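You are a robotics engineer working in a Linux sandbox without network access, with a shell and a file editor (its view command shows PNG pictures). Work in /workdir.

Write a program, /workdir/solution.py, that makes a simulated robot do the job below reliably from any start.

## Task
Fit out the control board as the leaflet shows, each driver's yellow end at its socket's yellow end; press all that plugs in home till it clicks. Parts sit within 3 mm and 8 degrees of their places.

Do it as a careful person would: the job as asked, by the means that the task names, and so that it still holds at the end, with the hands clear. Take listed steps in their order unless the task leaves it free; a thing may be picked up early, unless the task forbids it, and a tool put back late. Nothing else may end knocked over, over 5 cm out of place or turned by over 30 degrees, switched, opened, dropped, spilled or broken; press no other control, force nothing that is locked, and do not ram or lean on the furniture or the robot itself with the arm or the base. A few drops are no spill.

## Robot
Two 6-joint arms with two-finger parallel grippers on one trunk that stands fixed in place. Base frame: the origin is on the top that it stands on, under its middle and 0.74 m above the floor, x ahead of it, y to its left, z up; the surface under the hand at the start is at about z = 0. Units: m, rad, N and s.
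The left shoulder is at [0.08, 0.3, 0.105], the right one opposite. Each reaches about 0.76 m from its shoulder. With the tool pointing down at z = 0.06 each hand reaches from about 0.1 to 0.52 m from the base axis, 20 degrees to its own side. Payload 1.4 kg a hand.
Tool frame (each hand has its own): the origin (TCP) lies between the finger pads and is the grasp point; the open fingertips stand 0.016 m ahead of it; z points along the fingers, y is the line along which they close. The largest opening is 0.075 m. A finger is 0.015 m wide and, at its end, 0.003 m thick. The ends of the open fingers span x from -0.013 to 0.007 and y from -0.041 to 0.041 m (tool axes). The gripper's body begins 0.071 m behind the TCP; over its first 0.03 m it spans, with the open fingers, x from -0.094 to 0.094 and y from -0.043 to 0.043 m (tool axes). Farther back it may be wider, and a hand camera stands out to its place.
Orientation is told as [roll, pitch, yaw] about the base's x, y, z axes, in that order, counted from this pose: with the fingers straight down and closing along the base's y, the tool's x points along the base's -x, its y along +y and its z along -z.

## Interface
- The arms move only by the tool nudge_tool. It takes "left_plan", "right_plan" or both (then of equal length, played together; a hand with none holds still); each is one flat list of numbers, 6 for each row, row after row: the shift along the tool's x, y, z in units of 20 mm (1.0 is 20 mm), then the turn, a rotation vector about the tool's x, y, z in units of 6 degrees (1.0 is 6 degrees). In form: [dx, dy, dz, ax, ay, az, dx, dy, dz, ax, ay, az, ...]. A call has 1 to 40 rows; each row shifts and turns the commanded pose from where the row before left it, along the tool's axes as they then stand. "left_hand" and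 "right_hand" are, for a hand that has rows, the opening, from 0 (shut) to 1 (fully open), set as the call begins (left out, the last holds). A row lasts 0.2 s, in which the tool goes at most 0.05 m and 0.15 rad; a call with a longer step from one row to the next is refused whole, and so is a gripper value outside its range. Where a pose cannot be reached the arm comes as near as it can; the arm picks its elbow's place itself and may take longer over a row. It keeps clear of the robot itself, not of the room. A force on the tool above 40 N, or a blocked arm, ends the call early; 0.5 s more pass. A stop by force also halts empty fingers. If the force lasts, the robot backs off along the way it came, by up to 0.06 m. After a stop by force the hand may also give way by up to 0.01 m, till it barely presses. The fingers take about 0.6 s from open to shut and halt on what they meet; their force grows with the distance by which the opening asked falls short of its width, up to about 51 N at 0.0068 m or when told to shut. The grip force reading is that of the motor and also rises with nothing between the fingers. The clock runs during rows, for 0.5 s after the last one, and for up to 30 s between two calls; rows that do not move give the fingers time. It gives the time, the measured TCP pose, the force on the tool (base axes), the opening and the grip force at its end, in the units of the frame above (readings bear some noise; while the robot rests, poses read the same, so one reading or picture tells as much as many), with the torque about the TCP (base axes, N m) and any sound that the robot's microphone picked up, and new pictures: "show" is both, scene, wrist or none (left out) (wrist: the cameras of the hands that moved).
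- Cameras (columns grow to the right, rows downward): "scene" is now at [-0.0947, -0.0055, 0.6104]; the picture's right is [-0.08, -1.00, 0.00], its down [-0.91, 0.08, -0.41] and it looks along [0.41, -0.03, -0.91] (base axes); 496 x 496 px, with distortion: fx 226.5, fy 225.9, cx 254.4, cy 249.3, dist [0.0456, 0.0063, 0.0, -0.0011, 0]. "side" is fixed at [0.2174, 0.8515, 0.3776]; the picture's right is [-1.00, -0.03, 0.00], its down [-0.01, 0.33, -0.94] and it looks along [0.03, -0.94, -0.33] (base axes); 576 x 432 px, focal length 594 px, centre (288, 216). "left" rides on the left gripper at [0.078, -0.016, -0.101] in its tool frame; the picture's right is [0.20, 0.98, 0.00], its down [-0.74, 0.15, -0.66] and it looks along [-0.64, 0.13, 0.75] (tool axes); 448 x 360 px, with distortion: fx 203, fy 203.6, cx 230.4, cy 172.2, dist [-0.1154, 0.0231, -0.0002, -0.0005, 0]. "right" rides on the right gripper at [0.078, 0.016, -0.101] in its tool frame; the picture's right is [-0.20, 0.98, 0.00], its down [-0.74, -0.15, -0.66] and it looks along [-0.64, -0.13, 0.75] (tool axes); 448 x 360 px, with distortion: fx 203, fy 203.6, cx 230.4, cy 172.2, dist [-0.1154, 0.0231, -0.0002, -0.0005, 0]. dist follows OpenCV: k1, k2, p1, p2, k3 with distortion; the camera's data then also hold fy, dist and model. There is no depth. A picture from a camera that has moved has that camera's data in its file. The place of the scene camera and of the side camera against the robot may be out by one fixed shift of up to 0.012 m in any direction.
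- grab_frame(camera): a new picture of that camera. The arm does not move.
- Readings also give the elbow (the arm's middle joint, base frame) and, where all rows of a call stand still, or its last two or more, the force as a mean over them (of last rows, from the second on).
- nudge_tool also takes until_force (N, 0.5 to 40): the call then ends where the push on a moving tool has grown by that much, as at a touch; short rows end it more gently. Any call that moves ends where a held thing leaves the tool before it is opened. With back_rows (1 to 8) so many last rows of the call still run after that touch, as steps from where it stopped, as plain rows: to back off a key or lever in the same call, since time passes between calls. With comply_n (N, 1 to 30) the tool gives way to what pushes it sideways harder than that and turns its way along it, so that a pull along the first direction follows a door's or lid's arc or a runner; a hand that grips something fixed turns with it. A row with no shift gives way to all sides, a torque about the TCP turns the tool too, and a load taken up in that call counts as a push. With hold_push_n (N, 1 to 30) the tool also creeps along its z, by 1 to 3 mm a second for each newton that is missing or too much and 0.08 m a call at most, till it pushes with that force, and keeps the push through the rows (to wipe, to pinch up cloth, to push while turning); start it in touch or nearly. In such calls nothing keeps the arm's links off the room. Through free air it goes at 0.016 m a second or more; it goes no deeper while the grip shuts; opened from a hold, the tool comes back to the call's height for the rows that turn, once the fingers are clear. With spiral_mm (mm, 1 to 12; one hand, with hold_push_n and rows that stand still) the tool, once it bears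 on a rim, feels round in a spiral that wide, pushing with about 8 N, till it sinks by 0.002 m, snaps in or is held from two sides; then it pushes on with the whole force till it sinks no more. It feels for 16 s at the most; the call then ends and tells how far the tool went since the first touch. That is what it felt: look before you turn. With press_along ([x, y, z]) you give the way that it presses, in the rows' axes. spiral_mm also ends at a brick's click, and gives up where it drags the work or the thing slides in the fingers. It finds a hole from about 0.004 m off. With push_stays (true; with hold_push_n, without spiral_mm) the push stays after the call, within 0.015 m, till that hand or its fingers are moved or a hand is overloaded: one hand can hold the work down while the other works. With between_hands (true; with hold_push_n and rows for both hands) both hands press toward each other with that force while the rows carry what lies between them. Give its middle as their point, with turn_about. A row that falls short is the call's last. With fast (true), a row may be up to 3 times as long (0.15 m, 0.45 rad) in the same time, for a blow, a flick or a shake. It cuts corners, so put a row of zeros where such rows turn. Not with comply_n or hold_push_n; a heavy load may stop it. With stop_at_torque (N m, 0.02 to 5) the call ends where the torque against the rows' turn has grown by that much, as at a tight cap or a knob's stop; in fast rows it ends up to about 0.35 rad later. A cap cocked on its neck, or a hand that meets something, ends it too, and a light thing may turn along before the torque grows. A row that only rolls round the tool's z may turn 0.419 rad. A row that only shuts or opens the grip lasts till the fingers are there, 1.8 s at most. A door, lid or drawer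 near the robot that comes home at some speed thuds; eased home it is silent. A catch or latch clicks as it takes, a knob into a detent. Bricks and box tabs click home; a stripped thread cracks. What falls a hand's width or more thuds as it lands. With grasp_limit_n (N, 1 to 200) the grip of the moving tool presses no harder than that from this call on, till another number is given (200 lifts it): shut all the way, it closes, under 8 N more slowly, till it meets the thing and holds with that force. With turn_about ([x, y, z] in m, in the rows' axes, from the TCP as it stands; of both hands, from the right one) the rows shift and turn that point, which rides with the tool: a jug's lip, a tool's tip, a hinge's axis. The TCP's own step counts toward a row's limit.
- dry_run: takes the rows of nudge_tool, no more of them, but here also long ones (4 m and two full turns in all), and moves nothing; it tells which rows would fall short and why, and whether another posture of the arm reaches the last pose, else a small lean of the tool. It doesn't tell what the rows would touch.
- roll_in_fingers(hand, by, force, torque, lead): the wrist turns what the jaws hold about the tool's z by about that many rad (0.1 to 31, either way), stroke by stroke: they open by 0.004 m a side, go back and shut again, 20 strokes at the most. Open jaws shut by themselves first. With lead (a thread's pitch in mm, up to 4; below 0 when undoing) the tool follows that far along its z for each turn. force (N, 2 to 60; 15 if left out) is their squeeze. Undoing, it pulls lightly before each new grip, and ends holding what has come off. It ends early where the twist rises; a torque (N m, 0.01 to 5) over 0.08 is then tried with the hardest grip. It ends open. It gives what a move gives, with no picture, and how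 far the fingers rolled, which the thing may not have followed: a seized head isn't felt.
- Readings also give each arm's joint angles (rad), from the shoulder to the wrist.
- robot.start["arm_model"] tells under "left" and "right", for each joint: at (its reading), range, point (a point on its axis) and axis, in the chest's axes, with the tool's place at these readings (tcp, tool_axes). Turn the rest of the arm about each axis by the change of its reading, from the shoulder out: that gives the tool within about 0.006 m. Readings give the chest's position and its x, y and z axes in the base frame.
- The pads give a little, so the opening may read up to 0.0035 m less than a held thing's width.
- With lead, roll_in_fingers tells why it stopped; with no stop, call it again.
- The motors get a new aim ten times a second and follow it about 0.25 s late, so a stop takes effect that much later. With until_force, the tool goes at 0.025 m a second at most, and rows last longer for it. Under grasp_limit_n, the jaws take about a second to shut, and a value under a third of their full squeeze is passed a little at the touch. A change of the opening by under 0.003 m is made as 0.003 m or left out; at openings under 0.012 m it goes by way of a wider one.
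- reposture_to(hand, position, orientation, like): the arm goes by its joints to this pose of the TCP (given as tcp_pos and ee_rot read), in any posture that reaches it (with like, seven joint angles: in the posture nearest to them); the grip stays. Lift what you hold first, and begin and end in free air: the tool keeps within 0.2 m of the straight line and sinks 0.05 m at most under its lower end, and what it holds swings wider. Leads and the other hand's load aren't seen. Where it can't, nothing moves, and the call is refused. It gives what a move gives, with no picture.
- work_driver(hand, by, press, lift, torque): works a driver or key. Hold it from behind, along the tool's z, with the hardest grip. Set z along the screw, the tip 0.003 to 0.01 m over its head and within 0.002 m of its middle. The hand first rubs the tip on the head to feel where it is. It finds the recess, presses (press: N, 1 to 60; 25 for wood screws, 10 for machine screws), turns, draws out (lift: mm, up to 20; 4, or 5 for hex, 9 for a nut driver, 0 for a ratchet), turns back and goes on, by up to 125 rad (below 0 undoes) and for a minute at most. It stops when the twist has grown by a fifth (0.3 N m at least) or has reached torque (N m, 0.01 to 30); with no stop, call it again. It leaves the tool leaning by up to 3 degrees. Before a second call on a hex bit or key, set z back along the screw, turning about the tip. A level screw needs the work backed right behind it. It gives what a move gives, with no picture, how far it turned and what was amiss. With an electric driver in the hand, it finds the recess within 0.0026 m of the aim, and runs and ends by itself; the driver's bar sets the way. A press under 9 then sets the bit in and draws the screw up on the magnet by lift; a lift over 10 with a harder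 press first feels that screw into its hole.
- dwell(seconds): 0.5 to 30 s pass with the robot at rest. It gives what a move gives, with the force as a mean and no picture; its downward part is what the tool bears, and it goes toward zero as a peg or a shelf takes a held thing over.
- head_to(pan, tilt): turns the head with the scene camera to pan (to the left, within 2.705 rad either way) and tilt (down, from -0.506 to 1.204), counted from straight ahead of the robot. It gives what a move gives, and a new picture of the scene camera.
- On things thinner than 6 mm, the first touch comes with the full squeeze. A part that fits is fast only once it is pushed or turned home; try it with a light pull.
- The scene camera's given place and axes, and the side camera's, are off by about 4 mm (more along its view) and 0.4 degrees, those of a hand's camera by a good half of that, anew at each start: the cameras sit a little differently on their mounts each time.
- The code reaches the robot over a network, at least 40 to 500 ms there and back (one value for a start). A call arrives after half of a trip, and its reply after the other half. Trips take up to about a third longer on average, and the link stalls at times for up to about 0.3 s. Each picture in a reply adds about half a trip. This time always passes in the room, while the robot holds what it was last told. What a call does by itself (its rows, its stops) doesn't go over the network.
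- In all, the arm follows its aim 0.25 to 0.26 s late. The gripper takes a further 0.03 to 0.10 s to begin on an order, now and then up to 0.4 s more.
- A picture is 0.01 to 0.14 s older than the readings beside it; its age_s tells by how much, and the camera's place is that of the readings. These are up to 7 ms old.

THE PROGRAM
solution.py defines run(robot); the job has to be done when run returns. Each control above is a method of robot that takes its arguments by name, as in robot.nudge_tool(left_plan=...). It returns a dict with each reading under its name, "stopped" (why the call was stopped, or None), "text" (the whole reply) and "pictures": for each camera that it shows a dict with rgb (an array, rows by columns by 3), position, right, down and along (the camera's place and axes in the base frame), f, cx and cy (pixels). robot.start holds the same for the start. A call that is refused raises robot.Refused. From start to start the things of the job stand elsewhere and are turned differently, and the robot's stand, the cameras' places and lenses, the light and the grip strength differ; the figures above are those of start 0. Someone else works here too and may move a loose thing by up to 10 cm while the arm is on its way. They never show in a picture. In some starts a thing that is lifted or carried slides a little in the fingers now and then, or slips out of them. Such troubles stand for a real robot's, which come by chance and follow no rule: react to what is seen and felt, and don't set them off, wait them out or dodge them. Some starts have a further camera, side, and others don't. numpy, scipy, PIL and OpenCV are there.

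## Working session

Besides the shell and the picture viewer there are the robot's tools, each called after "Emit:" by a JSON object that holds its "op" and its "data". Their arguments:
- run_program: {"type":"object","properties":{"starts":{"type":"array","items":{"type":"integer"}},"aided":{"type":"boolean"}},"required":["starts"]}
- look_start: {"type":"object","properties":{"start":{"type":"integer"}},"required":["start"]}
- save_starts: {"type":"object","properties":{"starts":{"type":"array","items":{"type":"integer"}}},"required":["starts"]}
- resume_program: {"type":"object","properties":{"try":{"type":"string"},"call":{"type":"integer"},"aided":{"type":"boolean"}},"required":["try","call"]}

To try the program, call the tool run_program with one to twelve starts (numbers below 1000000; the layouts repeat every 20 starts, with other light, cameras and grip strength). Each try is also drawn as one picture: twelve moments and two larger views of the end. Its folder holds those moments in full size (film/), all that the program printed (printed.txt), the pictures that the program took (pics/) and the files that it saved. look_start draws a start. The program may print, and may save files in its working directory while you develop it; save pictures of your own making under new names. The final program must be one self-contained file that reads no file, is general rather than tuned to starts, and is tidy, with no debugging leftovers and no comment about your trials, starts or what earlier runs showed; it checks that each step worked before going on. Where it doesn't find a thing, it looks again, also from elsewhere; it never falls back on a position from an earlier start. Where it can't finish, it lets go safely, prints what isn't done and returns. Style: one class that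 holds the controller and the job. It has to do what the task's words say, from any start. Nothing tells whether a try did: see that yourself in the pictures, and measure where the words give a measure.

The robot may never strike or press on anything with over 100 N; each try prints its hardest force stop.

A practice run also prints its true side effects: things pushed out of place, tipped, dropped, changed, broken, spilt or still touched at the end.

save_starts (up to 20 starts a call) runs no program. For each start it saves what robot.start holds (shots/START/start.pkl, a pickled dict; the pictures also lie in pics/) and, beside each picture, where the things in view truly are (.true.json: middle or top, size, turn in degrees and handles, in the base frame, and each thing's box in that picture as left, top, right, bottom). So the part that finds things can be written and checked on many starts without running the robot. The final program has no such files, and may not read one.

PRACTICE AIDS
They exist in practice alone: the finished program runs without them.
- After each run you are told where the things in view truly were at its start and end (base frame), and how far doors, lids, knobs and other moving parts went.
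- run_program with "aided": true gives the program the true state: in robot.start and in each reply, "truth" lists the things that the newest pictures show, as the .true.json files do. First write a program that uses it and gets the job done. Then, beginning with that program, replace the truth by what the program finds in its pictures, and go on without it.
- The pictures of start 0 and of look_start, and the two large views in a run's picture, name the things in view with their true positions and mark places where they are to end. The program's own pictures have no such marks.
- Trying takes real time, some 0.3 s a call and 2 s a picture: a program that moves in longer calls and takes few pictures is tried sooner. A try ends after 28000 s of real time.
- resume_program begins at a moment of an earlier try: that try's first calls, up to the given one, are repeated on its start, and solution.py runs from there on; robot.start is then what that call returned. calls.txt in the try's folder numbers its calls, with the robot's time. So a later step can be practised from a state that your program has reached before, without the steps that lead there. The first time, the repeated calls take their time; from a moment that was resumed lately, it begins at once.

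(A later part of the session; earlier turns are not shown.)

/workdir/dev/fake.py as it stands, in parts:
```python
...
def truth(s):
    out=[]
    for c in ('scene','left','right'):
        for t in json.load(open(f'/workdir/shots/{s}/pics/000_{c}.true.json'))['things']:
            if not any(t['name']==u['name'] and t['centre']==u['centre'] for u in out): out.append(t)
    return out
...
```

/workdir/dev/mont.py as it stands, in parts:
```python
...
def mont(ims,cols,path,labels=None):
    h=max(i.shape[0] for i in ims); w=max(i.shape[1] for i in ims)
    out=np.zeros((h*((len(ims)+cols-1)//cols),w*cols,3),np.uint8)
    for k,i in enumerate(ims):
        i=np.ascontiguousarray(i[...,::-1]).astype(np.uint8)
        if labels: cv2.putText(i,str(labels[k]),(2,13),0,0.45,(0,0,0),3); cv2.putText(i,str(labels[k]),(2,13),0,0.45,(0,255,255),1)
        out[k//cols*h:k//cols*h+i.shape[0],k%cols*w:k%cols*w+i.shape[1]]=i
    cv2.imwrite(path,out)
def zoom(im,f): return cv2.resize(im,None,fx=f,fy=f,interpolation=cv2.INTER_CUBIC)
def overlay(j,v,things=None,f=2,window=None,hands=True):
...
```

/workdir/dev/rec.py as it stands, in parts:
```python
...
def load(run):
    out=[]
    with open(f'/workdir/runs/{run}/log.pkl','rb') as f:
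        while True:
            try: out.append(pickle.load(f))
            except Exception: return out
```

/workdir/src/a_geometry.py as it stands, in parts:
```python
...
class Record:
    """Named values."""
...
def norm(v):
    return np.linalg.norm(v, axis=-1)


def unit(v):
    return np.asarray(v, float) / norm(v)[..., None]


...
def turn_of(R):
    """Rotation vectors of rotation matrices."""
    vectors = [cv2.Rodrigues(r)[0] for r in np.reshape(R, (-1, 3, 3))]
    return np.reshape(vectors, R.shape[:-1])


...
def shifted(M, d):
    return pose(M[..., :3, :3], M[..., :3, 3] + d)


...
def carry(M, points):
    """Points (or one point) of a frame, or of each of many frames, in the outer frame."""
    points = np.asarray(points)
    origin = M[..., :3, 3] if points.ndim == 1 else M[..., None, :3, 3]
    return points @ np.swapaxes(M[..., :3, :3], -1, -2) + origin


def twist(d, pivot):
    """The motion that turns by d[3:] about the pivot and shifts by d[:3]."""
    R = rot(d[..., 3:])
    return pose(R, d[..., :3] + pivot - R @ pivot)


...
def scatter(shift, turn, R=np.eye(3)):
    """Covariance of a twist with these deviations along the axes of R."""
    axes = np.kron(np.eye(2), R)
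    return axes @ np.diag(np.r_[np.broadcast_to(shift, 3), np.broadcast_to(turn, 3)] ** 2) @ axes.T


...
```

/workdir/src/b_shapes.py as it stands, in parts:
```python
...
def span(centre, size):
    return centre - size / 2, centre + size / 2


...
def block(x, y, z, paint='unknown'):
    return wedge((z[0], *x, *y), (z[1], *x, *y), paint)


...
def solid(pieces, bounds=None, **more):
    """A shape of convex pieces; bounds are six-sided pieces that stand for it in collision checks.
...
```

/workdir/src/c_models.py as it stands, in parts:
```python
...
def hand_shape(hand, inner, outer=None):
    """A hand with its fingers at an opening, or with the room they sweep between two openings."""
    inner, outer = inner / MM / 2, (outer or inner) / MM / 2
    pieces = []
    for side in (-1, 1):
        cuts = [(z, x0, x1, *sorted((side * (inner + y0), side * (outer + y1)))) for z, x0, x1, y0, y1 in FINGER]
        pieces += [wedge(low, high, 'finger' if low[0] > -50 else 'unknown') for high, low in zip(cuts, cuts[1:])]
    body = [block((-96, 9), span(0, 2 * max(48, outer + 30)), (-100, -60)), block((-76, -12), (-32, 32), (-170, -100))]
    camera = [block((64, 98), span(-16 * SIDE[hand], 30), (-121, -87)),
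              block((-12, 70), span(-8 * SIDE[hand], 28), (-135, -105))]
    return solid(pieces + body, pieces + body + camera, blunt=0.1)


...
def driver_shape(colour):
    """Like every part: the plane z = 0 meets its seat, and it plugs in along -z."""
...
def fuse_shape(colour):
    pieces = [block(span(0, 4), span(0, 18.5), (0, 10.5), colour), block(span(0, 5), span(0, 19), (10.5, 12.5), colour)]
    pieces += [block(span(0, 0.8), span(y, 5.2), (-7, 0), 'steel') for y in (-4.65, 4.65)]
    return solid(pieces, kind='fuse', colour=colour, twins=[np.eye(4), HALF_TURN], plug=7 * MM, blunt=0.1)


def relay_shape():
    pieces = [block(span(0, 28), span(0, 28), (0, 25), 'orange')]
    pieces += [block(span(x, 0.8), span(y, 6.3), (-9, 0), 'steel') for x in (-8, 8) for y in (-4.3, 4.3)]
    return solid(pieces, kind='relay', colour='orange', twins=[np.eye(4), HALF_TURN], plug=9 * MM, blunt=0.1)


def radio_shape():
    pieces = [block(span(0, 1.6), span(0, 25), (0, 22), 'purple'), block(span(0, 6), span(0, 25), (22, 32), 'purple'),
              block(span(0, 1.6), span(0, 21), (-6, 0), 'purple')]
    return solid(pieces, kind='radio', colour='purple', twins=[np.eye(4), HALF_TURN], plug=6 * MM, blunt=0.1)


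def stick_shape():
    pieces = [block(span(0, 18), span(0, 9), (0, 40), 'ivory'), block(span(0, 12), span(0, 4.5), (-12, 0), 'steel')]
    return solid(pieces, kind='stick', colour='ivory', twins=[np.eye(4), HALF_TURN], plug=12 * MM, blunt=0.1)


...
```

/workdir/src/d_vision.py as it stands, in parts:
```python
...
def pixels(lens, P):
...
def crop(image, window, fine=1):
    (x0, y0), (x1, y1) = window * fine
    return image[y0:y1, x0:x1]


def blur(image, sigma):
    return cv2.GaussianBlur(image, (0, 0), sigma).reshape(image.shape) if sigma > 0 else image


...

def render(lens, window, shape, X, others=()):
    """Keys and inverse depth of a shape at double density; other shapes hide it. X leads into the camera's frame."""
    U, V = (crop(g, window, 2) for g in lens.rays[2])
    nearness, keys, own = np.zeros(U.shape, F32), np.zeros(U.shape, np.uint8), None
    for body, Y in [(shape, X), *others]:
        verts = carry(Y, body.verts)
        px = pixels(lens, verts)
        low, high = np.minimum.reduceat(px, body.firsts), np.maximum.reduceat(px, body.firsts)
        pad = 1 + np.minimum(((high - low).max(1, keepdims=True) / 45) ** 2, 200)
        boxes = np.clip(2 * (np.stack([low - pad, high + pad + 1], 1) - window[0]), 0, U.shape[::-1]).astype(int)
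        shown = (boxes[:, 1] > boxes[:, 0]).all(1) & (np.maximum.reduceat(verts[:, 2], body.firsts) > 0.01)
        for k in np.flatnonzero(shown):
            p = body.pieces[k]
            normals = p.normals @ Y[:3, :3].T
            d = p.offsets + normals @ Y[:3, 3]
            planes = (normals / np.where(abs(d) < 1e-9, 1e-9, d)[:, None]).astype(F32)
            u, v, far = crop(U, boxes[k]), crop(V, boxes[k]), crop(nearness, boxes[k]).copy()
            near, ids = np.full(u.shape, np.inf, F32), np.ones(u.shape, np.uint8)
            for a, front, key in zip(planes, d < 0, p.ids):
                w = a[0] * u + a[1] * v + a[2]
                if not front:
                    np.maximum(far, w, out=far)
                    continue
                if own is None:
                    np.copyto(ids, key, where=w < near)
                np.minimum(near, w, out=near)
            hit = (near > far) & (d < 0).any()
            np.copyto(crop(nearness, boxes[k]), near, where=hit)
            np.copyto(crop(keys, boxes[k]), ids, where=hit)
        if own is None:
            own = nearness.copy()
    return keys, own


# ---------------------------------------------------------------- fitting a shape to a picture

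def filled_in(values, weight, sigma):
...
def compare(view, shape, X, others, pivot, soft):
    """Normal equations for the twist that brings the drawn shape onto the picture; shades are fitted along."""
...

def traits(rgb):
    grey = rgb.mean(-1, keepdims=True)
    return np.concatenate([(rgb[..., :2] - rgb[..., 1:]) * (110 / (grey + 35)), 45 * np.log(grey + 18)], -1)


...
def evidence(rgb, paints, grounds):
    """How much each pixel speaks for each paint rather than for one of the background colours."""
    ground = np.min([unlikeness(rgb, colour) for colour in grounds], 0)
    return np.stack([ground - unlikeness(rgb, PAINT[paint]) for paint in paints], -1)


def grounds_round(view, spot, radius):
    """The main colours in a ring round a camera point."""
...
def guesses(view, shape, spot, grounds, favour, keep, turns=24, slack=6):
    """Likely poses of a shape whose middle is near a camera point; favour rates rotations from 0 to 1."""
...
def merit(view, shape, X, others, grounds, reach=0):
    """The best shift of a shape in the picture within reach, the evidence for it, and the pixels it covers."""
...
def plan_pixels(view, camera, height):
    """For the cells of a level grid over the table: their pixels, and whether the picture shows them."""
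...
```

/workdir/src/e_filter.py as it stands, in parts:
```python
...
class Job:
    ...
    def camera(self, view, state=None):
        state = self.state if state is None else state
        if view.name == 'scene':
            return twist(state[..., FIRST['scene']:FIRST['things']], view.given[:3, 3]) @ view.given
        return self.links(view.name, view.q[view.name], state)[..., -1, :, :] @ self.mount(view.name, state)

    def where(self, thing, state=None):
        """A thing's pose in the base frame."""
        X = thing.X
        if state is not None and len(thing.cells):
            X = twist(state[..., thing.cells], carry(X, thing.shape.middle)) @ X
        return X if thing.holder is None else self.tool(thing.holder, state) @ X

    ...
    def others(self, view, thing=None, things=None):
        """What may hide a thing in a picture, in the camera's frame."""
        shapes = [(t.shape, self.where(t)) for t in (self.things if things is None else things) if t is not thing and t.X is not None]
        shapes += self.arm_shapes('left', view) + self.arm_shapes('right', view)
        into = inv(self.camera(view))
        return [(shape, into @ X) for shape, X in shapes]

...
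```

```bash
cd /workdir; cat solution.py dev/prep11.py dev/fake.py dev/tfake.py dev/mont.py dev/rec.py; ls shots | head -30; cat shots/0/pics/000_scene.true.json | head -c 2500
```

```text
import sys; sys.path[:0]=['/workdir/dev']
from rec import *
from g_survey import *
def run(robot):
    robot=Recorder(robot); j=Job(); j.setup(robot); f=open('notes.txt','w'); j.log=lambda *w: print(*[np.round(x,2) if isinstance(x,(float,np.ndarray)) else x for x in w],file=f,flush=True)
    j.survey(); T=[t for t in robot.start['truth'] if t['name'] not in('control board','leaflet','parts board')]
    j.fences+=[(solid([block(span(0,a),span(0,b),(0,t['foot_top_z'][1]*1e3))]),pose(spin(Z_AXIS,np.radians(t['yaw'])),[*t['centre'][:2],0])) for t in T for a,b in [(230,60) if t['name']=='fan bridge' else (44,44)]]
    for h in HANDS:
        for t in T:
            c=np.array(t['centre'])
            if (c[1]>j.board.X[1,3])!=(h=='left'): continue
            seen=[]; big=t['name']=='fan bridge'
            for k in range(3):
                try:
                    seen.append(j.viewpoint(h,c,.2 if big else .1,.3 if big else .19,lambda side,far:8*far+(1.5*(1-side[:,2]) if not seen else 3*np.maximum((side@np.array(seen).T).max(1)-.6,0)+4*np.maximum(.55-side[:,2],0))))
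                except Setback as e: print(h,e); continue
                v=j.snap(h); robot.put('tag',dict(t=t,k=k),{}); j.sight_large(j.board,v); j.sight_large(j.trays[h],v)
        j.rest(h)
    print('cpu',time.process_time())
from rec import *
from g_survey import *
import copy
class Replay:
    def __init__(s,L): s.L=[l for l in L[1:]]; s.start=L[0][2]; s.k=0
    def __getattr__(s,n):
        def call(**kw):
            s.k+=1; return s.L[s.k-1][2]
        return call
for s in map(int,sys.argv[1:]):
    L=load(f'011_start{s}'); st=L[0][2]; j=Job(); j.setup(Record(start=st)); P=st['pictures']; j.log=lambda *a:None
    for n in ('scene',)+HANDS: j.balance(n,P[n])
    v=j.view_of('scene',P['scene']); j.find_board(v); j.find_leaflet(v); V={'left':[],'right':[],'scene':[]}; items={}
    for k,(n,kw,r) in enumerate(L[1:],1):
        if n=='tag': items.setdefault(str(kw['t']),(kw['t'],[]))[1].append(v)
        if 'time_s' in r: j.note(r)
        for c,p in r.get('pictures',{}).items():
            v=j.view_of(c,p); j.sight_large(j.board,v); V[c].append(j.masked(v,things=[j.board,j.leaflet]))
            if len(V[c])==5:
                m=j.view_of(c,dict(p,rgb=np.mean([u.rgb for u in V[c]],0)/j.gains[c])); j.sight_fingers(m)
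                j.find_tray(c,V[c]+V['scene']); r=[j.sight_large(j.trays[c],u) for u in V[c]]
            if len(V[c])>5: j.sight_large(j.trays[c],v)
    j.sweep=V['scene']+V['left'][:5]+V['right'][:5]; del j.log
    pickle.dump((j,list(items.values())),open(f'/tmp/p11_{s}.pkl','wb'))
"""Kinematic stand-in for the robot, drawn with my own models."""
from rec import *
from e_filter import *
import json,copy
def truth(s):
    out=[]
    for c in ('scene','left','right'):
        for t in json.load(open(f'/workdir/shots/{s}/pics/000_{c}.true.json'))['things']:
            if not any(t['name']==u['name'] and t['centre']==u['centre'] for u in out): out.append(t)
    return out
class Fake:
    class Refused(Exception): pass
    def __init__(s,n,seed=0):
        st=pickle.load(open(f'/workdir/shots/{n}/start.pkl','rb')); s.st=st; s.rng=np.random.default_rng(seed); s.t=0; s.calls=0; s.pics=0
        s.j=j=Job(); j.setup(Record(start=st)); j.things=[]; s.aim={h:tool_reading(st,h) for h in HANDS}
        for h in HANDS: j.state[FIRST[h]+OFFSET]=s.rng.normal(size=6)*.015; j.state[FIRST[h]+MOUNT]=s.rng.normal(size=6)*.002
        def add(name,shape,X): t=Record(name=name,shape=shape,X=X,holder=None,cells=np.arange(0)); j.things.append(t); return t
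        fz=['red','blue','green']; lf=False
        for t in truth(n):
            c=np.array(t['centre']); Rz=spin(Z_AXIS,np.radians(t['yaw'])); X=pose(Rz,[*c[:2],0]); nm=t['name']
            if nm=='control board': s.board=add(nm,board_shape(),X); yb=c[1]
            elif nm=='leaflet': lf=add(nm,solid([wedge((0,0,193,-210,210),(267,186,195,-210,210),'paper')]),X@pose(spin(Z_AXIS,np.pi/2),[0,-.0965,0]))
            elif nm=='parts board': add(nm,parts_board_shape('left' if t['size'][0]<.23 else 'right'),X)
            else:
                sh={'axis':lambda:driver_shape('blue'),'extr':lambda:driver_shape('red'),'blad':lambda:fuse_shape(fz.pop().replace('red','scarlet')),'bed ':relay_shape,'radi':radio_shape,'memo':stick_shape,'fan ':bridge_shape}[nm[:4]]()
                tl=np.radians(t['tilt']); R=Rz@(spin(X_AXIS,tl) if nm[:4] in('memo','fan ') or t['tilt']>150 else spin(Y_AXIS,tl))
                if nm[:4]=='memo': R=Rz@spin(X_AXIS,tl)
                add(nm,sh,pose(R,c-R@sh.middle))
        if not lf: add('leaflet',solid([wedge((0,0,193,-210,210),(267,186,195,-210,210),'paper')]),pose(p=[s.board.X[0,3]+.16,yb+.05,0]))
        s.start=s.reply(('scene',)+HANDS)
    def picture(s,name):
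        s.pics+=1; j=s.j; p=dict(s.st['pictures'][name]); v=j.view_of(name,p); C=j.camera(v); lens=v.lens; win=np.array([(0,0),lens.size])
        shapes=[(t.shape,j.where(t)) for t in j.things]+j.arm_shapes('left')+j.arm_shapes('right')
        img=np.zeros((lens.size[1]*2,lens.size[0]*2,3),F32)+PAINT['wood']; best=np.zeros(img.shape[:2],F32)
        for sh,X in shapes:
            w=window_of(lens,carry(inv(C)@X,sh.verts),30)
            if np.diff(w,axis=0).min()<1: continue
            k,n=render(lens,w,sh,inv(C)@X); m=n>crop(best,w,2)
            up=[1,1]+[.72+.28*([-X[2,0],X[2,0],-X[2,1],X[2,1],-X[2,2],X[2,2],0][q[1]]) for q in sh.keys[2:]]
            col=sh.colours*np.array(up,F32)[:,None]; col[1]=50; crop(img,w,2)[m]=col[k[m]]; crop(best,w,2)[m]=n[m]
        p['rgb']=np.clip(blur(halved(img),.6)+s.rng.normal(size=v.rgb.shape)*2,0,255).astype(np.uint8)
        if name!='scene':
            G=tool_at(name,j.q[name])@j.mounts[name]; p.update(position=G[:3,3],right=G[:3,0],down=G[:3,1],along=G[:3,2])
        return p
    def reply(s,show=(),**more):
        r=dict(stopped=None,text='',time_s=s.t,pictures={n:s.picture(n) for n in show})
        for h in HANDS:
            M=tool_at(h,s.j.q[h]); R=M[:3,:3]@DOWN
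            r.update({h+'_tcp_pos':M[:3,3],h+'_ee_rot':[np.arctan2(R[2,1],R[2,2]),-np.arcsin(R[2,0]),np.arctan2(R[1,0],R[0,0])],h+'_gripper_width':s.j.opening[h],
                      h+'_contact_force':[0,0,0],h+'_gripper_force':40 if any(t.holder==h for t in s.j.things) else 0})
        r.update(more); return r
    def grab_frame(s,camera): return dict(pictures={camera:s.picture(camera)})
    def fingers(s,h,w):
        j=s.j; M=j.tool(h)
        for t in j.things:
            if getattr(t.shape,'skin',None) is None: continue
            X=inv(M)@j.where(t); P=carry(X,t.shape.skin); P=P[(P[:,2]<.0152)&(P[:,2]>-.02)&(P[:,0]<.007)&(P[:,0]>-.0053+(P[:,2]-.0137)*.89)&(abs(P[:,1])<j.opening[h]/2+.002)]
            if len(P) and np.ptp(P[:,1])>w:
                if not any(u.holder==OTHER[h] for u in [t]): X[1,3]-=(P[:,1].max()+P[:,1].min())/2
                t.also=t.holder if t.holder not in(None,h) else getattr(t,'also',None); t.X,t.holder=X,h; j.opening[h]=np.ptp(P[:,1])-.001; return
            if t.holder==h: t.X,t.holder=j.where(t),None
        j.opening[h]=w
    def nudge_tool(s,show=None,**kw):
        s.calls+=1; moved=[]
        for h in HANDS:
            if h+'_plan' not in kw: continue
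            rows=np.reshape(kw[h+'_plan'],(-1,6)); moved.append(h); s.t+=.2*len(rows)+.7
            assert 1<=len(rows)<=40 and norm(rows[:,:3]).max()<=2.5 and norm(rows[:,3:]).max()*np.radians(6)<=.15,(len(rows),norm(rows[:,:3]).max(),norm(rows[:,3:]).max())
            if h+'_hand' in kw: s.fingers(h,kw[h+'_hand']*.075)
            for r in rows:
                s.aim[h]=s.aim[h]@pose(rot(r[3:]*np.radians(6)),r[:3]*.02); q,room=joints_for(h,s.aim[h])
                if room<-.03: print('FAKE: out of reach',h,q,room); s.aim[h]=tool_at(h,s.j.q[h]); break
                s.j.q[h]=q
        return s.reply({'wrist':moved,'both':moved+['scene'],'scene':['scene']}.get(show,()))
import sys,os; sys.path[:0]=['/workdir/dev','/workdir']
from fake import *
import solution
os.makedirs('/tmp/fk',exist_ok=True); os.chdir('/tmp/fk')
for n in sys.argv[1:]:
    r=Fake(int(n)); r.start['truth']=truth(int(n)); solution.run(r); print(n,'sim',r.t,r.calls,r.pics)
import sys,pickle,cv2,numpy as np
def mont(ims,cols,path,labels=None):
    h=max(i.shape[0] for i in ims); w=max(i.shape[1] for i in ims)
    out=np.zeros((h*((len(ims)+cols-1)//cols),w*cols,3),np.uint8)
    for k,i in enumerate(ims):
        i=np.ascontiguousarray(i[...,::-1]).astype(np.uint8)
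        if labels: cv2.putText(i,str(labels[k]),(2,13),0,0.45,(0,0,0),3); cv2.putText(i,str(labels[k]),(2,13),0,0.45,(0,255,255),1)
        out[k//cols*h:k//cols*h+i.shape[0],k%cols*w:k%cols*w+i.shape[1]]=i
    cv2.imwrite(path,out)
def zoom(im,f): return cv2.resize(im,None,fx=f,fy=f,interpolation=cv2.INTER_CUBIC)
def overlay(j,v,things=None,f=2,window=None,hands=True):
    from d_vision import render,inv,crop
    lens=v.lens; w=np.array([(0,0),lens.size]) if window is None else window
    im=cv2.resize(np.clip(crop(v.rgb,w),0,255).astype(np.uint8),None,fx=f,fy=f,interpolation=cv2.INTER_CUBIC); C=inv(j.camera(v))
    for t in things or j.things:
        if t.X is None or t.name=='leaflet': continue
        k,_=render(lens,w,t.shape,C@j.where(t),j.others(v,t)); k=cv2.resize(k,im.shape[1::-1],interpolation=cv2.INTER_NEAREST)
        e=np.zeros(k.shape,bool); e[1:]|=(k[1:]!=k[:-1])&(k[1:]!=1)&(k[:-1]!=1); e[:,1:]|=(k[:,1:]!=k[:,:-1])&(k[:,1:]!=1)&(k[:,:-1]!=1)
        im[e]=im[e]*.35+np.array((0,255,255))*.65
    return im
import sys,pickle,time; sys.path[:0]=['/workdir/src','/workdir/dev']
import numpy as np
np.set_printoptions(precision=2,suppress=True,linewidth=200)
class Recorder:
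    def __init__(s,robot):
        s.robot=robot; s.start=robot.start; s.Refused=robot.Refused; s.f=open('log.pkl','wb'); s.n=0; s.put('start',{},robot.start)
    def put(s,*a): pickle.dump(a,s.f); s.f.flush()
    def __getattr__(s,name):
        def call(**kw):
            r=getattr(s.robot,name)(**kw); s.n+=1; s.put(name,kw,r); return r
        return call
def load(run):
    out=[]
    with open(f'/workdir/runs/{run}/log.pkl','rb') as f:
        while True:
            try: out.append(pickle.load(f))
            except Exception: return out
0
1
10
11
12
13
14
15
16
17
18
19
2
3
4
5
6
7
8
9
{"time_s": 0.0, "things": [{"name": "control board", "centre": [0.248, -0.03, 0.03], "size": [0.25, 0.17, 0.06], "yaw": 163.0, "tilt": 0, "foot_top_z": [0.0, 0.06], "box": [214, 183, 290, 271]}, {"name": "fan bridge", "centre": [0.382, -0.28, 0.029], "size": [0.22, 0.046, 0.04], "yaw": -72.0, "tilt": 0, "foot_top_z": [0.009, 0.049], "box": [296, 161, 367, 197]}, {"name": "axis driver module", "centre": [0.199, 0.319, 0.017], "size": [0.015, 0.02, 0.022], "yaw": 88.0, "tilt": 93, "foot_top_z": [0.008, 0.025], "box": [125, 244, 136, 253]}, {"name": "axis driver module", "centre": [0.347, 0.221, 0.017], "size": [0.015, 0.02, 0.022], "yaw": -110.0, "tilt": 93, "foot_top_z": [0.008, 0.025], "box": [165, 198, 176, 207]}, {"name": "axis driver module", "centre": [0.188, 0.164, 0.017], "size": [0.015, 0.02, 0.022], "yaw": 136.0, "tilt": 93, "foot_top_z": [0.008, 0.025], "box": [183, 243, 193, 253]}, {"name": "axis driver module", "centre": [0.232, 0.29, 0.017], "size": [0.015, 0.02, 0.022], "yaw": 90.0, "tilt": 93, "foot_top_z": [0.008, 0.025], "box": [137, 233, 146, 242]}, {"name": "extruder driver module", "centre": [0.35, 0.343, 0.017], "size": [0.015, 0.02, 0.022], "yaw": -101.0, "tilt":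 93, "foot_top_z": [0.008, 0.025], "box": [124, 200, 135, 209]}, {"name": "blade fuse", "centre": [0.222, -0.245, 0.011], "size": [0.005, 0.019, 0.02], "yaw": 73.0, "tilt": 87, "foot_top_z": [0.008, 0.015], "box": [325, 225, 332, 232]}, {"name": "blade fuse", "centre": [0.296, -0.297, 0.011], "size": [0.005, 0.019, 0.02], "yaw": 169.0, "tilt": 87, "foot_top_z": [0.008, 0.015], "box": [336, 203, 343, 209]}, {"name": "blade fuse", "centre": [0.228, -0.191, 0.011], "size": [0.005, 0.019, 0.02], "yaw": -109.0, "tilt": 87, "foot_top_z": [0.008, 0.015], "box": [305, 224, 313, 231]}, {"name": "bed relay", "centre": [0.405, 0.246, 0.023], "size": [0.028, 0.028, 0.034], "yaw": 2.0, "tilt": 90, "foot_top_z": [0.009, 0.037], "box": [156, 180, 170, 193]}, {"name": "radio card", "centre": [0.348, 0.187, 0.033], "size": [0.006, 0.025, 0.038], "yaw": -95.0, "tilt": 0, "foot_top_z": [0.014, 0.052], "box": [176, 191, 182, 204]}, {"name": "memory stick", "centre": [0.237, -0.385, 0.02], "size": [0.018, 0.009, 0.052], "yaw": -90.0, "tilt": 90, "foot_top_z": [0.015, 0.024], "box": [371, 211, 377, 222]}, {"name": "parts board", "centre": [0.295, -0.305, 0.01], "size": [0.25, 0.24, 0.02], "yaw": -90.0, "tilt": 0, "foot_top_z": [0.0, 0.02], "box": [295, 174, 382, 246]}, {"name": "parts board", "centr
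```

View /workdir/start0/pics/000_side.png

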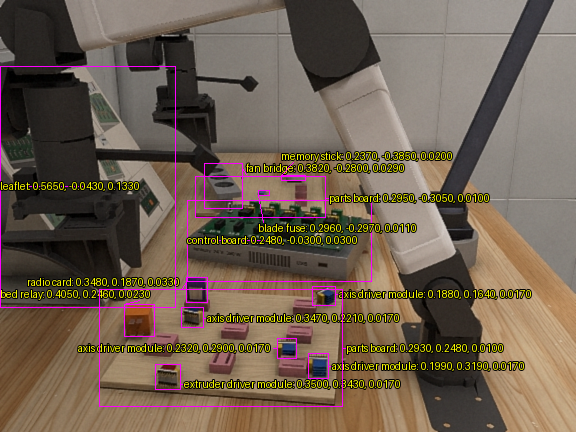

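```bash
cd /workdir; cat dev/t12.py; ls -t v | head; python3 - <<'E'
import sys; sys.path[:0]=['dev']
from fake import *
for s in range(20):
    T=truth(s)
    print(s,' '.join(f"{t['name'][:2]}{t['tilt']}/{int(t['foot_top_z'][0]*1e3)}" for t in T if t['name'][:4] not in('cont','leaf','part')))
E
```

```text
from rec import *
from mont import *
from g_survey import *
ims=[]
for s in map(int,sys.argv[1:]):
    j,items=pickle.load(open(f'/tmp/p11_{s}.pkl','rb'))
    for t,views in items:
        if t['name']=='fan bridge': continue
        for v in views:
            p=carry(inv(j.camera(v)),t['centre']); px=pixels(v.lens,p); ims.append(zoom(np.clip(cv2.getRectSubPix(v.rgb,(68,68),tuple(px)),0,255).astype(np.uint8),2))
mont(ims,12,'v/a.png')
a.png
b.png
s0side.png
s0.png
all.png
0 fa0/9 ax93/8 ax93/8 ax93/8 ax93/8 ex93/8 bl87/8 bl87/8 bl87/8 be90/9 ra0/14 me90/15
1 fa3/0 ax180/0 ax180/0 ax93/8 ax93/-1 ex125/0 bl87/8 bl87/8 bl87/8 be90/9 ra0/14 me90/15
2 fa3/0 ax93/-1 ax93/8 ax93/8 ax93/8 ex93/8 bl87/8 bl87/8 bl87/8 be90/9 ra0/14 me90/15
3 fa3/0 ax93/-1 ax93/8 ax93/8 ax93/8 ex180/0 bl61/-3 bl87/8 bl87/8 be90/9 ra0/14 me90/15
4 fa0/9 ax93/8 ax93/8 ex90/8 bl118/0 bl50/-2 bl87/8 be90/9 ra0/14 me90/15
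5 fa0/0 ax180/0 ax92/0 ax93/8 ax93/8 ex93/8 bl87/8 bl87/8 bl87/8 be90/9 ra0/14 me90/15
6 fa3/0 ax180/0 ax93/8 ax93/8 ax93/8 ex93/8 bl87/-1 bl87/8 bl87/-1 be90/9 ra0/14 me90/15
7 fa3/0 ax93/-1 ax93/8 ax93/8 ax81/-1 ex93/8 bl87/8 bl87/8 bl87/-1 be90/0 ra0/14 me90/15
8 fa3/0 ax93/-1 ax122/0 ax93/8 ax93/8 ex93/8 bl87/8 bl87/8 bl87/8 be90/9 ra0/14 me90/15
9 fa46/-12 ax93/8 ax93/-1 ax93/8 ax180/0 ex93/8 bl87/8 bl87/-1 bl87/8 be90/9 ra0/14 me90/15
10 fa3/0 ax168/0 ax93/8 ax93/8 ax93/-1 ex93/8 bl87/8 bl87/8 bl87/8 be90/9 ra0/14 me90/15
11 fa3/0 ax93/-1 ax93/8 ax93/-1 ax138/-4 ex93/8 bl108/0 bl87/8 bl87/-1 be90/9 ra0/14 me90/15
12 fa0/9 ax93/8 ax93/-1 ax180/0 ax93/8 ex93/8 bl87/-1 bl87/8 bl87/8 be90/9 ra0/14 me90/15
13 fa0/9 ax180/0 ax93/8 ax93/8 ax93/8 ex180/0 bl87/8 bl87/8 bl87/-1 be103/0 ra0/14 me90/15
14 fa3/0 ax118/-2 ax93/8 ax138/-4 ax93/8 ex93/8 bl87/-1 bl87/-1 bl87/8 be90/9 ra0/14 me90/15
15 fa3/0 ax93/-1 ax93/8 ax93/8 ax93/8 ex93/8 bl87/-1 bl87/8 bl87/8 be60/-5 ra0/14 me90/15
16 fa3/0 ax93/-1 ax93/-1 ax93/8 ax93/8 ex93/8 bl87/-1 bl87/8 bl87/-1 be90/9 ra0/14 me90/15
17 fa3/0 ax93/-1 ax180/0 ax93/8 ax93/8 ex93/8 bl87/-1 bl87/8 bl87/8 be180/0 ra0/14 me90/15
18 fa3/0 ax93/-1 ax93/8 ax180/0 ax52/-1 ex93/-1 bl87/8 bl87/8 bl87/-1 be90/9 ra0/14 me90/15
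19 fa3/0 ax93/-1 ax71/-1 ax93/8 ax93/8 ex93/8 bl87/8 bl87/8 bl87/8 be90/9 ra0/14 me90/15
```

```bash
cd /workdir; cat > dev/t13.py <<'E'
from rec import *
from mont import *
from g_survey import *
ims=[]
for s in map(int,sys.argv[1:]):
    j,items=pickle.load(open(f'/tmp/p11_{s}.pkl','rb')); t0=time.process_time()
    G=[PAINT[p] for p in('wood','ply','paper','pink')]
    paints=['blue','red','scarlet','green','orange','purple','yellow','black','ivory']
    maps=[np.clip(evidence(v.rgb,paints,G).max(-1),0,1.5) for v in j.sweep]
    best=0
    for h in (.005,.015,.025,.04):
        tot,w=0,.5
        for v,m in zip(j.sweep,maps):
            px,sh=plan_pixels(v,j.camera(v),h); tot=tot+cv2.remap(m,px,None,cv2.INTER_LINEAR)*sh; w=w+sh
        best=np.maximum(best,blur((tot/w).astype(F32),1.3))
    im=np.repeat(np.clip(best*300,0,255)[...,None],3,-1).astype(np.uint8).copy()
    for t,_ in items:
        c=((np.array(t['centre'][:2])-PLAN_LOW)/PLAN_CELL).astype(int); cv2.circle(im,tuple(c),8,(255,0,0),1)
    ims.append(im[:,20:220]); print(time.process_time()-t0)
mont(ims,7,'v/a.png')
E
python3 dev/t13.py 1 5 9 12 13 18 19
```

```text
1.771212222
1.774512106
1.791724478
1.7971264710000003
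1.7788401780000003
1.718867951
1.6989427069999987
```

View /workdir/v/a.png

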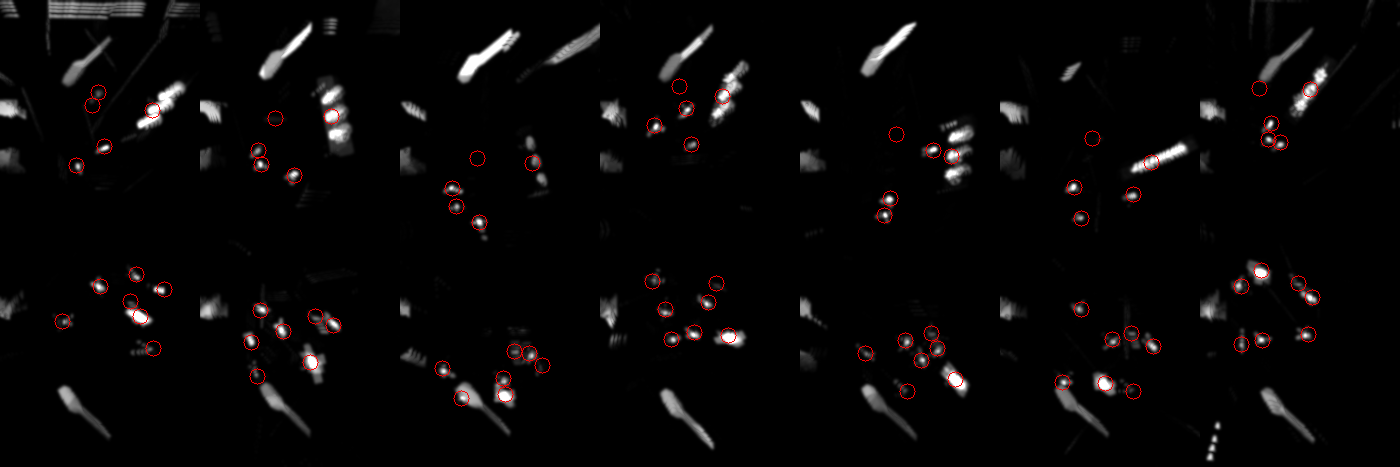

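```bash
cd /workdir; cat > dev/t14.py <<'E'
from rec import *
from mont import *
from g_survey import *
j,items=pickle.load(open(f'/tmp/p11_9.pkl','rb')); v=j.sweep[0]
im=zoom(np.clip(v.rgb,0,255).astype(np.uint8),2); o=cv2.resize(v.open,im.shape[1::-1])>.5
im[cv2.Canny(o.astype(np.uint8)*255,50,100)>0]=(0,255,255)
mont([im[200:800]],1,'v/a.png')
E
python3 dev/t14.py
```

```text
(no output)
```

View /workdir/v/a.png

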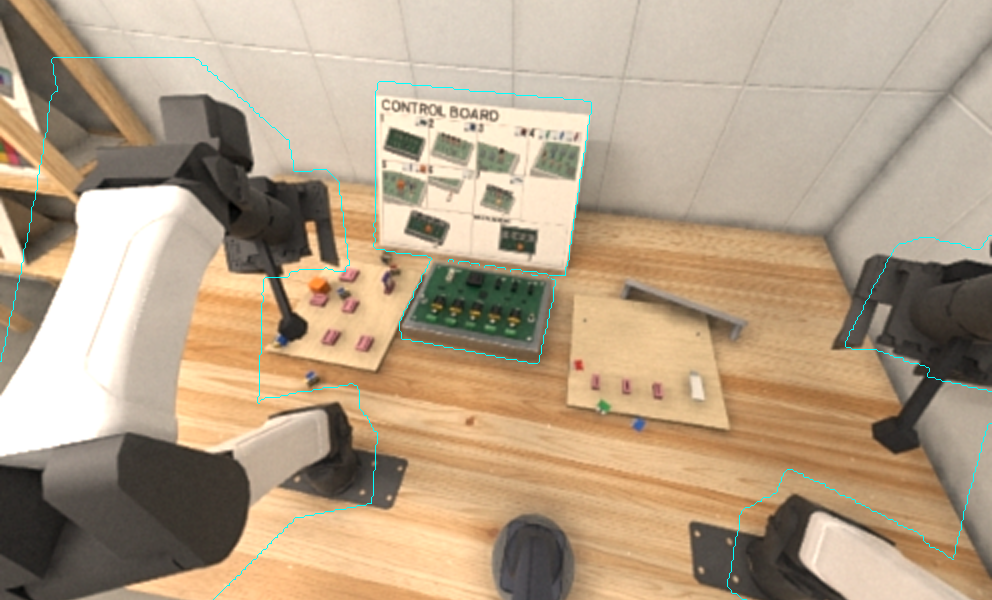

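```bash
cd /workdir; python3 - <<'E'
import re
p='src/c_models.py'; s=open(p).read()
s=s.replace("""    body = [block((-96, 9), span(0, 2 * max(48, outer + 30)), (-100, -60)), block((-76, -12), (-32, 32), (-170, -100))]
    camera = [block((64, 98), span(-16 * SIDE[hand], 30), (-121, -87)),
              block((-12, 70), span(-8 * SIDE[hand], 28), (-135, -105))]
    return solid(pieces + body, pieces + body + camera, blunt=0.1)
""","""    body = [block((-96, 9), span(0, 2 * max(48, outer + 30)), (-100, -60)), block((-76, -12), (-32, 32), (-170, -100))]
    camera = [block((64, 98), span(-16 * SIDE[hand], 30), (-121, -87)),
              block((-12, 70), span(-8 * SIDE[hand], 28), (-135, -105))]
    return solid(pieces + body + camera, blunt=0.1)
""")
open(p,'w').write(s)
E
sed -i 's/        self.dbg = plan\n//' src/g_survey.py; sed -i '/self.dbg/d' src/g_survey.py
(python3 dev/prep11.py 1 5 9 12 & python3 dev/prep11.py 13 18 19; wait); sed -i "s/for p in('wood','ply','paper','pink')/for p in('wood','ply','pink')/" dev/t13.py; python3 dev/t13.py 1 5 9 12 13 18 19 >/dev/null
```

```text
(no output)
```

View /workdir/v/a.png

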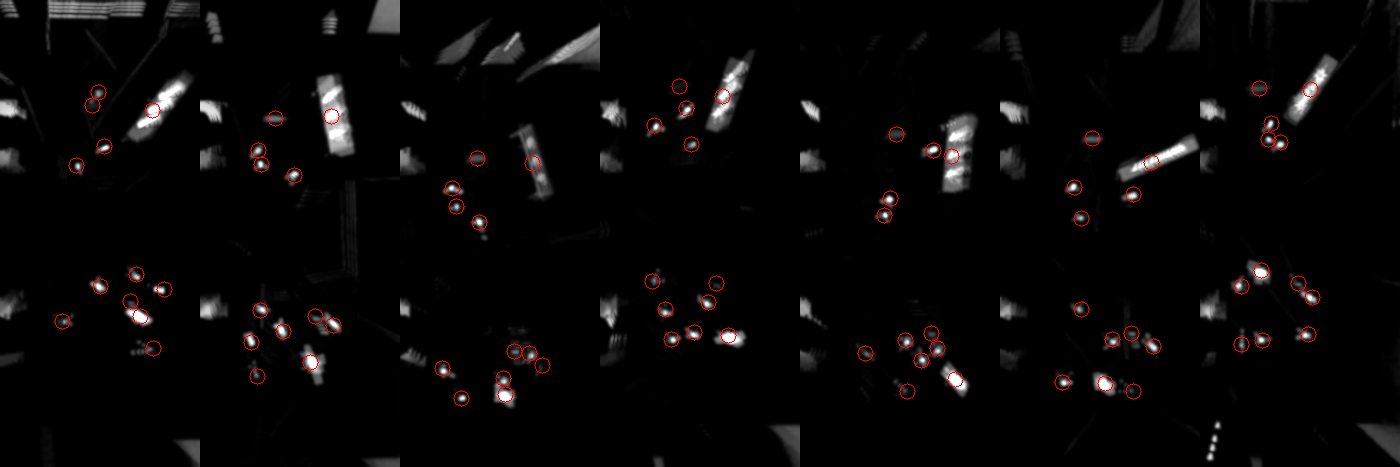

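```bash
cd /workdir; python3 - <<'E'
p='src/d_vision.py'; s=open(p).read()
old=s[s.index("def render("):s.index("# ---------------------------------------------------------------- fitting a shape")]
new='''def render(lens, window, shape, X, others=()):
    """Keys and inverse depth of a shape at double density; other shapes hide it. X leads into the camera's frame."""
    U, V = (crop(g, window, 2) for g in lens.rays[2])
    nearness, keys = np.zeros(U.shape, F32), np.zeros(U.shape, np.uint8)
    for rank, (body, Y) in enumerate([(shape, X), *others]):
        if rank == 1:
            screen = np.where(nearness > 0, nearness * (1 + 0.001 * nearness), np.inf)
        verts = carry(Y, body.verts)
        px = pixels(lens, verts)
        low, high = np.minimum.reduceat(px, body.firsts), np.maximum.reduceat(px, body.firsts)
        pad = 1 + np.minimum(((high - low).max(1, keepdims=True) / 45) ** 2, 200)
        boxes = np.clip(2 * (np.stack([low - pad, high + pad + 1], 1) - window[0]), 0, U.shape[::-1]).astype(int)
        shown = (boxes[:, 1] > boxes[:, 0]).all(1) & (np.maximum.reduceat(verts[:, 2], body.firsts) > 0.01)
        for k in np.flatnonzero(shown):
            p, box = body.pieces[k], boxes[k]
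            normals = p.normals @ Y[:3, :3].T
            d = p.offsets + normals @ Y[:3, 3]
            planes = (normals / np.where(abs(d) < 1e-9, 1e-9, d)[:, None]).astype(F32)
            u, v, far = crop(U, box), crop(V, box), crop(screen if rank else nearness, box).copy()
            near, ids = np.full(u.shape, np.inf, F32), np.ones(u.shape, np.uint8)
            for a, front, key in zip(planes, d < 0, p.ids):
                w = a[0] * u + a[1] * v + a[2]
                if not front:
                    np.maximum(far, w, out=far)
                    continue
                if not rank:
                    np.copyto(ids, key, where=w < near)
                np.minimum(near, w, out=near)
            hit = (near > far) & (d < 0).any()
            np.copyto(crop(keys, box), ids, where=hit)
            if not rank:
                np.copyto(crop(nearness, box), near, where=hit)
    return keys, nearness


'''
s=s.replace(old,new)
s=s.replace('''def traits(rgb):''','''def align_all(shots, shape, X, softs):
    """Fits a shape in the base frame to several pictures, each of whose cameras may be slightly off."""
    firm, loose = np.linalg.inv(scatter(0.0008, 0.01)), np.linalg.inv(scatter(0.008, 0.4))
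    start, poses = X, [X] * len(shots)
    for soft in softs:
        pivot, terms = carry(X, shape.middle), []
        total, pull = loose.copy(), -loose @ gap(X, start, pivot)
        for shot, Y in zip(shots, poses):
            fit = compare(shot.view, shape, shot.into @ Y, shot.others, carry(shot.into, pivot), soft)
            axes, off = np.kron(np.eye(2), shot.into[:3, :3]), gap(Y, X, pivot)
            info, own = (axes.T @ fit.info @ axes, fit.pull @ axes) if fit else (0 * firm, 0 * off)
            give = np.linalg.inv(info + firm)
            total += firm @ give @ info
            pull += firm @ give @ (own + info @ off)
            terms.append((give, own - firm @ off))
        step = np.linalg.solve(total, pull)
        poses = [twist(1.4 * give @ (own + firm @ step), pivot) @ Y for (give, own), Y in zip(terms, poses)]
        X = twist(1.4 * step, pivot) @ X
    return X, poses, np.linalg.inv(total)


def traits(rgb):''')
open(p,'w').write(s)
E
cat > src/h_parts.py <<'E'
from g_survey import *

SIGNS = ['blue', 'red', 'scarlet', 'green', 'orange', 'purple', 'yellow', 'black', 'ivory']
BEDS = [PAINT['wood'], PAINT['ply'], PAINT['pink']]


def foreground(view):
    return np.clip(evidence(view.rgb, SIGNS, BEDS).max(-1), 0, 1.5) * view.open


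class Job(Job):
    # ------------------------------------------------------------ finding the parts

    def shot(self, view, spot, thing=None):
        into = inv(self.camera(view))
        return Record(view=view, into=into, others=self.others(view, thing),
                      grounds=[*grounds_round(view, carry(into, spot), 0.028), PAINT['pink']])

    def centred(self, views, spot):
        """The middle of what all pictures show near a spot."""
        steps = np.arange(-0.03, 0.031, 0.003)
        grid = np.stack(np.meshgrid(spot[0] + steps, spot[1] + steps, steps + 0.031), -1).reshape(21, -1, 3)
        mass = 1
        for view in views:
            px = pixels(view.lens, carry(inv(self.camera(view)), grid)).astype(F32)
            mass = mass * (0.02 + cv2.remap(blur(np.minimum(foreground(view), 0.7), 1), px, None, cv2.INTER_LINEAR))
        for _ in range(6):
            weight = mass * np.exp(-(norm(grid - spot) / 0.02) ** 2)
            spot = np.tensordot(weight, grid) / weight.sum()
        return spot

    def worth(self, shots, shape, poses, reach=0):
        """The evidence for a shape in mm2 a picture, and the poses shifted to where it is best."""
        total, moved = 0, []
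        for shot, X in zip(shots, poses):
            Y, value, _ = merit(shot.view, shape, shot.into @ X, shot.others, shot.grounds, reach)
            total += value * (carry(Y, shape.middle)[2] / shot.view.lens.f / MM) ** 2
            moved.append(inv(shot.into) @ Y)
        return total / len(shots), moved

    def recognise(self, views, spot, shapes):
        """Which of the shapes may lie at the spot, and how; the likeliest first."""
        spot = self.centred(views, spot)
        shots, ideas = [self.shot(view, spot) for view in views], []
        for shape in shapes:
            for shot in shots:
                up = shot.into[:3, 2]
                for X in guesses(shot.view, shape, carry(shot.into, spot), shot.grounds, lambda R: abs(up @ R).max(1) ** 8, 3):
                    value, poses = self.worth(shots, shape, [inv(shot.into) @ X] * len(shots), 5)
                    middles = carry(np.array(poses), shape.middle)
                    rays = unit(middles - [inv(s.into)[:3, 3] for s in shots])
                    across = 1.02 * np.eye(3) - rays[:, :, None] * rays[:, None]
                    middle = np.linalg.solve(across.sum(0), np.einsum('nij,nj->i', across, middles))
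                    ideas.append(Record(value=value, shape=shape, X=shifted(poses[0], middle - middles[0])))
        ideas = sorted(ideas, key=lambda idea: -idea.value)[:8]
        for idea in ideas:
            idea.X, poses, idea.cov = align_all(shots, idea.shape, idea.X, [1.2] * 4 + [0.5] * 3 + [0] * 4)
            idea.first, idea.value = idea.value, self.worth(shots, idea.shape, poses)[0]
        return sorted(ideas, key=lambda idea: -idea.value)
E
cat > dev/t15.py <<'E'
from rec import *
from mont import *
from h_parts import *
cv2.setNumThreads(1)
shapes=[driver_shape('blue'),driver_shape('red'),fuse_shape('scarlet'),fuse_shape('blue'),fuse_shape('green'),relay_shape(),radio_shape(),stick_shape()]
ims=[]; N=2
for s in map(int,sys.argv[2:]):
    j,items=pickle.load(open(f'/tmp/p11_{s}.pkl','rb')); rng=np.random.default_rng(s)
    for t,views in items:
        if t['name']=='fan bridge': continue
        t0=time.process_time(); c=np.array(t['centre'])
        I=j.recognise(views[:N],c+rng.normal(size=3)*.004,shapes); b=I[0]
        def ang(a): return min(norm(turn_of((a.X@w)[:3,:3].T@b.X[:3,:3])) for w in a.shape.twins) if a.shape is b.shape else 9
        alt=[a for a in I if ang(a)>.4]
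        tilt=np.degrees(np.arccos(b.X[2,2])); e=(carry(b.X,b.shape.middle)-c)*1e3
        print(s,t['name'][:4],t['tilt'],'|',b.shape.kind[:4],b.shape.colour[:3],'%d x%.2f e%s v%d'%(tilt,abs(b.X[2,0]),np.round(e).astype(int),b.value),'alt',*([alt[0].shape.kind[:3],int(alt[0].value),'%.1f'%ang(alt[0])] if alt else []),'%.1fs'%(time.process_time()-t0))
        th=Record(name='p',shape=b.shape,X=b.X,holder=None,cells=np.arange(0))
        for v in views[:2]:
            px=pixels(v.lens,carry(inv(j.camera(v)),c)).astype(int); w=np.clip([px-34,px+34],0,v.lens.size)
            ims.append(overlay(j,v,[th],2,w))
mont(ims,11,sys.argv[1])
E
python3 dev/t15.py v/a.png 1 9 12
```

```text
Traceback (most recent call last):
  File "/workdir/dev/t15.py", line 12, in <module>
    I=j.recognise(views[:N],c+rng.normal(size=3)*.004,shapes); b=I[0]
      ^^^^^^^^^^^
AttributeError: 'Job' object has no attribute 'recognise'
```

View /workdir/v/a.png

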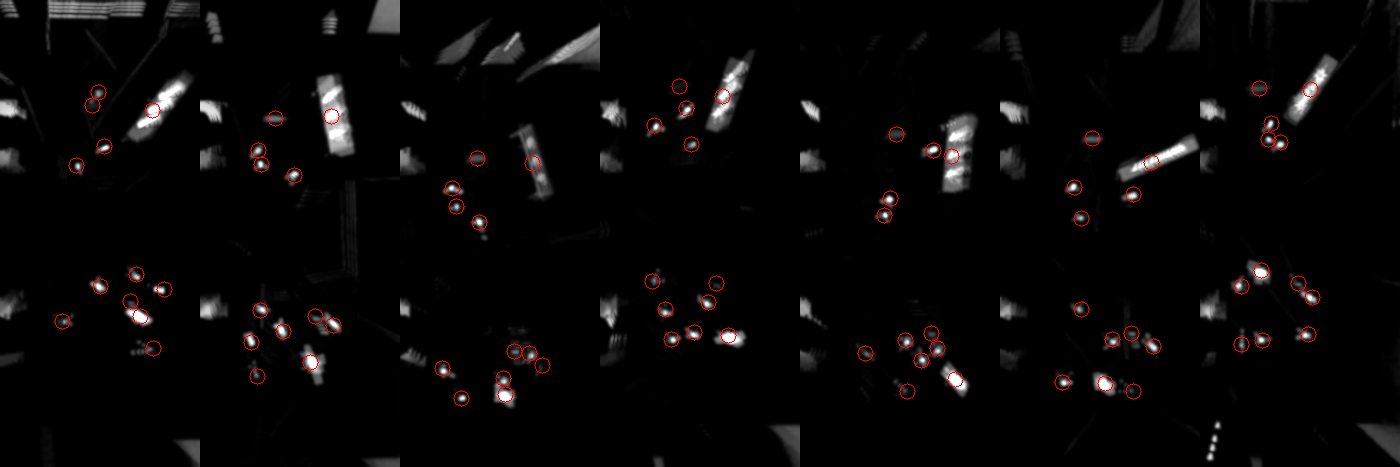

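```bash
cd /workdir; sed -i "s/rng=np.random.default_rng(s)$/rng=np.random.default_rng(s); j.__class__=Job/" dev/t15.py; python3 dev/t15.py v/a.png 1 9 12
```

```text
1 axis 180 | driv red 159 x0.34 e[-1  0 -4] v-27 alt dri -33 9.0 3.5s
1 axis 180 | driv blu 179 x0.00 e[-3  0 -3] v-21 alt dri -60 9.0 2.8s
1 axis 93 | driv blu 91 x1.00 e[-2  1 -1] v361 alt dri 322 1.5 2.4s
1 axis 93 | driv blu 92 x1.00 e[-1  1 -3] v396 alt fus 277 9.0 2.3s
1 extr 125 | driv red 124 x0.82 e[-2  0 -2] v199 alt fus 175 9.0 2.2s
1 bed  90 | rela ora 90 x0.00 e[-1  0 -5] v1574 alt rel 1564 1.6 2.7s
1 radi 0 | fuse sca 33 x0.17 e[ 8  8 17] v-97 alt fus -102 9.0 2.4s
1 blad 87 | fuse sca 87 x1.00 e[-2 -2 -2] v340 alt fus 268 3.1 2.2s
1 blad 87 | fuse blu 85 x1.00 e[-1  0 -2] v239 alt fus 198 2.6 2.2s
1 blad 87 | fuse gre 85 x1.00 e[-2 -1 -2] v394 alt fus 355 3.1 2.3s
1 memo 90 | fuse blu 87 x1.00 e[ 19 -42 -11] v299 alt fus 213 1.6 2.2s
9 axis 93 | driv blu 93 x1.00 e[-3  4 -2] v377 alt dri 330 1.5 2.7s
9 axis 93 | driv blu 92 x1.00 e[-3  3 -1] v160 alt fus 120 9.0 2.3s
9 axis 93 | driv blu 92 x1.00 e[-2  0 -2] v150 alt fus 100 9.0 2.5s
9 axis 180 | driv blu 177 x0.04 e[-2  1 -2] v12 alt dri -71 9.0 2.6s
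9 extr 93 | driv red 92 x1.00 e[-2  1 -2] v206 alt fus 133 9.0 2.4s
9 bed  90 | rela ora 90 x1.00 e[-2  2 -3] v1290 alt rel 1277 1.6 2.9s
9 radi 0 | fuse blu 120 x0.17 e[ 3  1 10] v-140 alt fus -154 2.6 2.6s
9 blad 87 | fuse sca 86 x1.00 e[-3  1  1] v329 alt fus 275 3.1 2.4s
9 blad 87 | fuse blu 78 x0.98 e[ 0  1 -1] v426 alt dri 323 9.0 2.3s
9 blad 87 | fuse gre 87 x1.00 e[-1  0  0] v335 alt fus 297 0.8 2.3s
9 memo 90 | stic ivo 66 x0.80 e[ 3 -1 -6] v123 alt sti 120 0.5 2.5s
12 axis 93 | driv blu 92 x1.00 e[ 0  1 -2] v378 alt dri 299 1.5 2.6s
12 axis 93 | fuse blu 93 x0.11 e[-1  0  7] v-63 alt fus -74 0.6 2.3s
12 axis 180 | driv blu 177 x0.04 e[-1  0  1] v-65 alt dri -105 9.0 2.4s
12 axis 93 | driv blu 93 x1.00 e[ 0  2 -2] v349 alt dri 277 1.6 2.3s
12 extr 93 | driv red 91 x1.00 e[-1  2 -2] v323 alt dri 210 1.6 2.7s
12 bed  90 | rela ora 90 x0.01 e[ 5 10 -4] v1142 alt rel 1062 2.1 2.7s
12 radi 0 | fuse blu 3 x0.06 e[2 1 8] v-86 alt fus -100 1.6 2.4s
12 blad 87 | fuse sca 85 x1.00 e[-1 -2 -1] v318 alt fus 315 2.8 2.4s
12 blad 87 | fuse blu 86 x1.00 e[-1 -2 -2] v361 alt fus 329 3.1 2.2s
12 blad 87 | fuse gre 84 x1.00 e[-2 -1 -3] v379 alt fus 329 3.1 2.2s
12 memo 90 | stic ivo 62 x0.81 e[ 0 -3 -2] v71 alt sti 39 2.4 2.5s
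```

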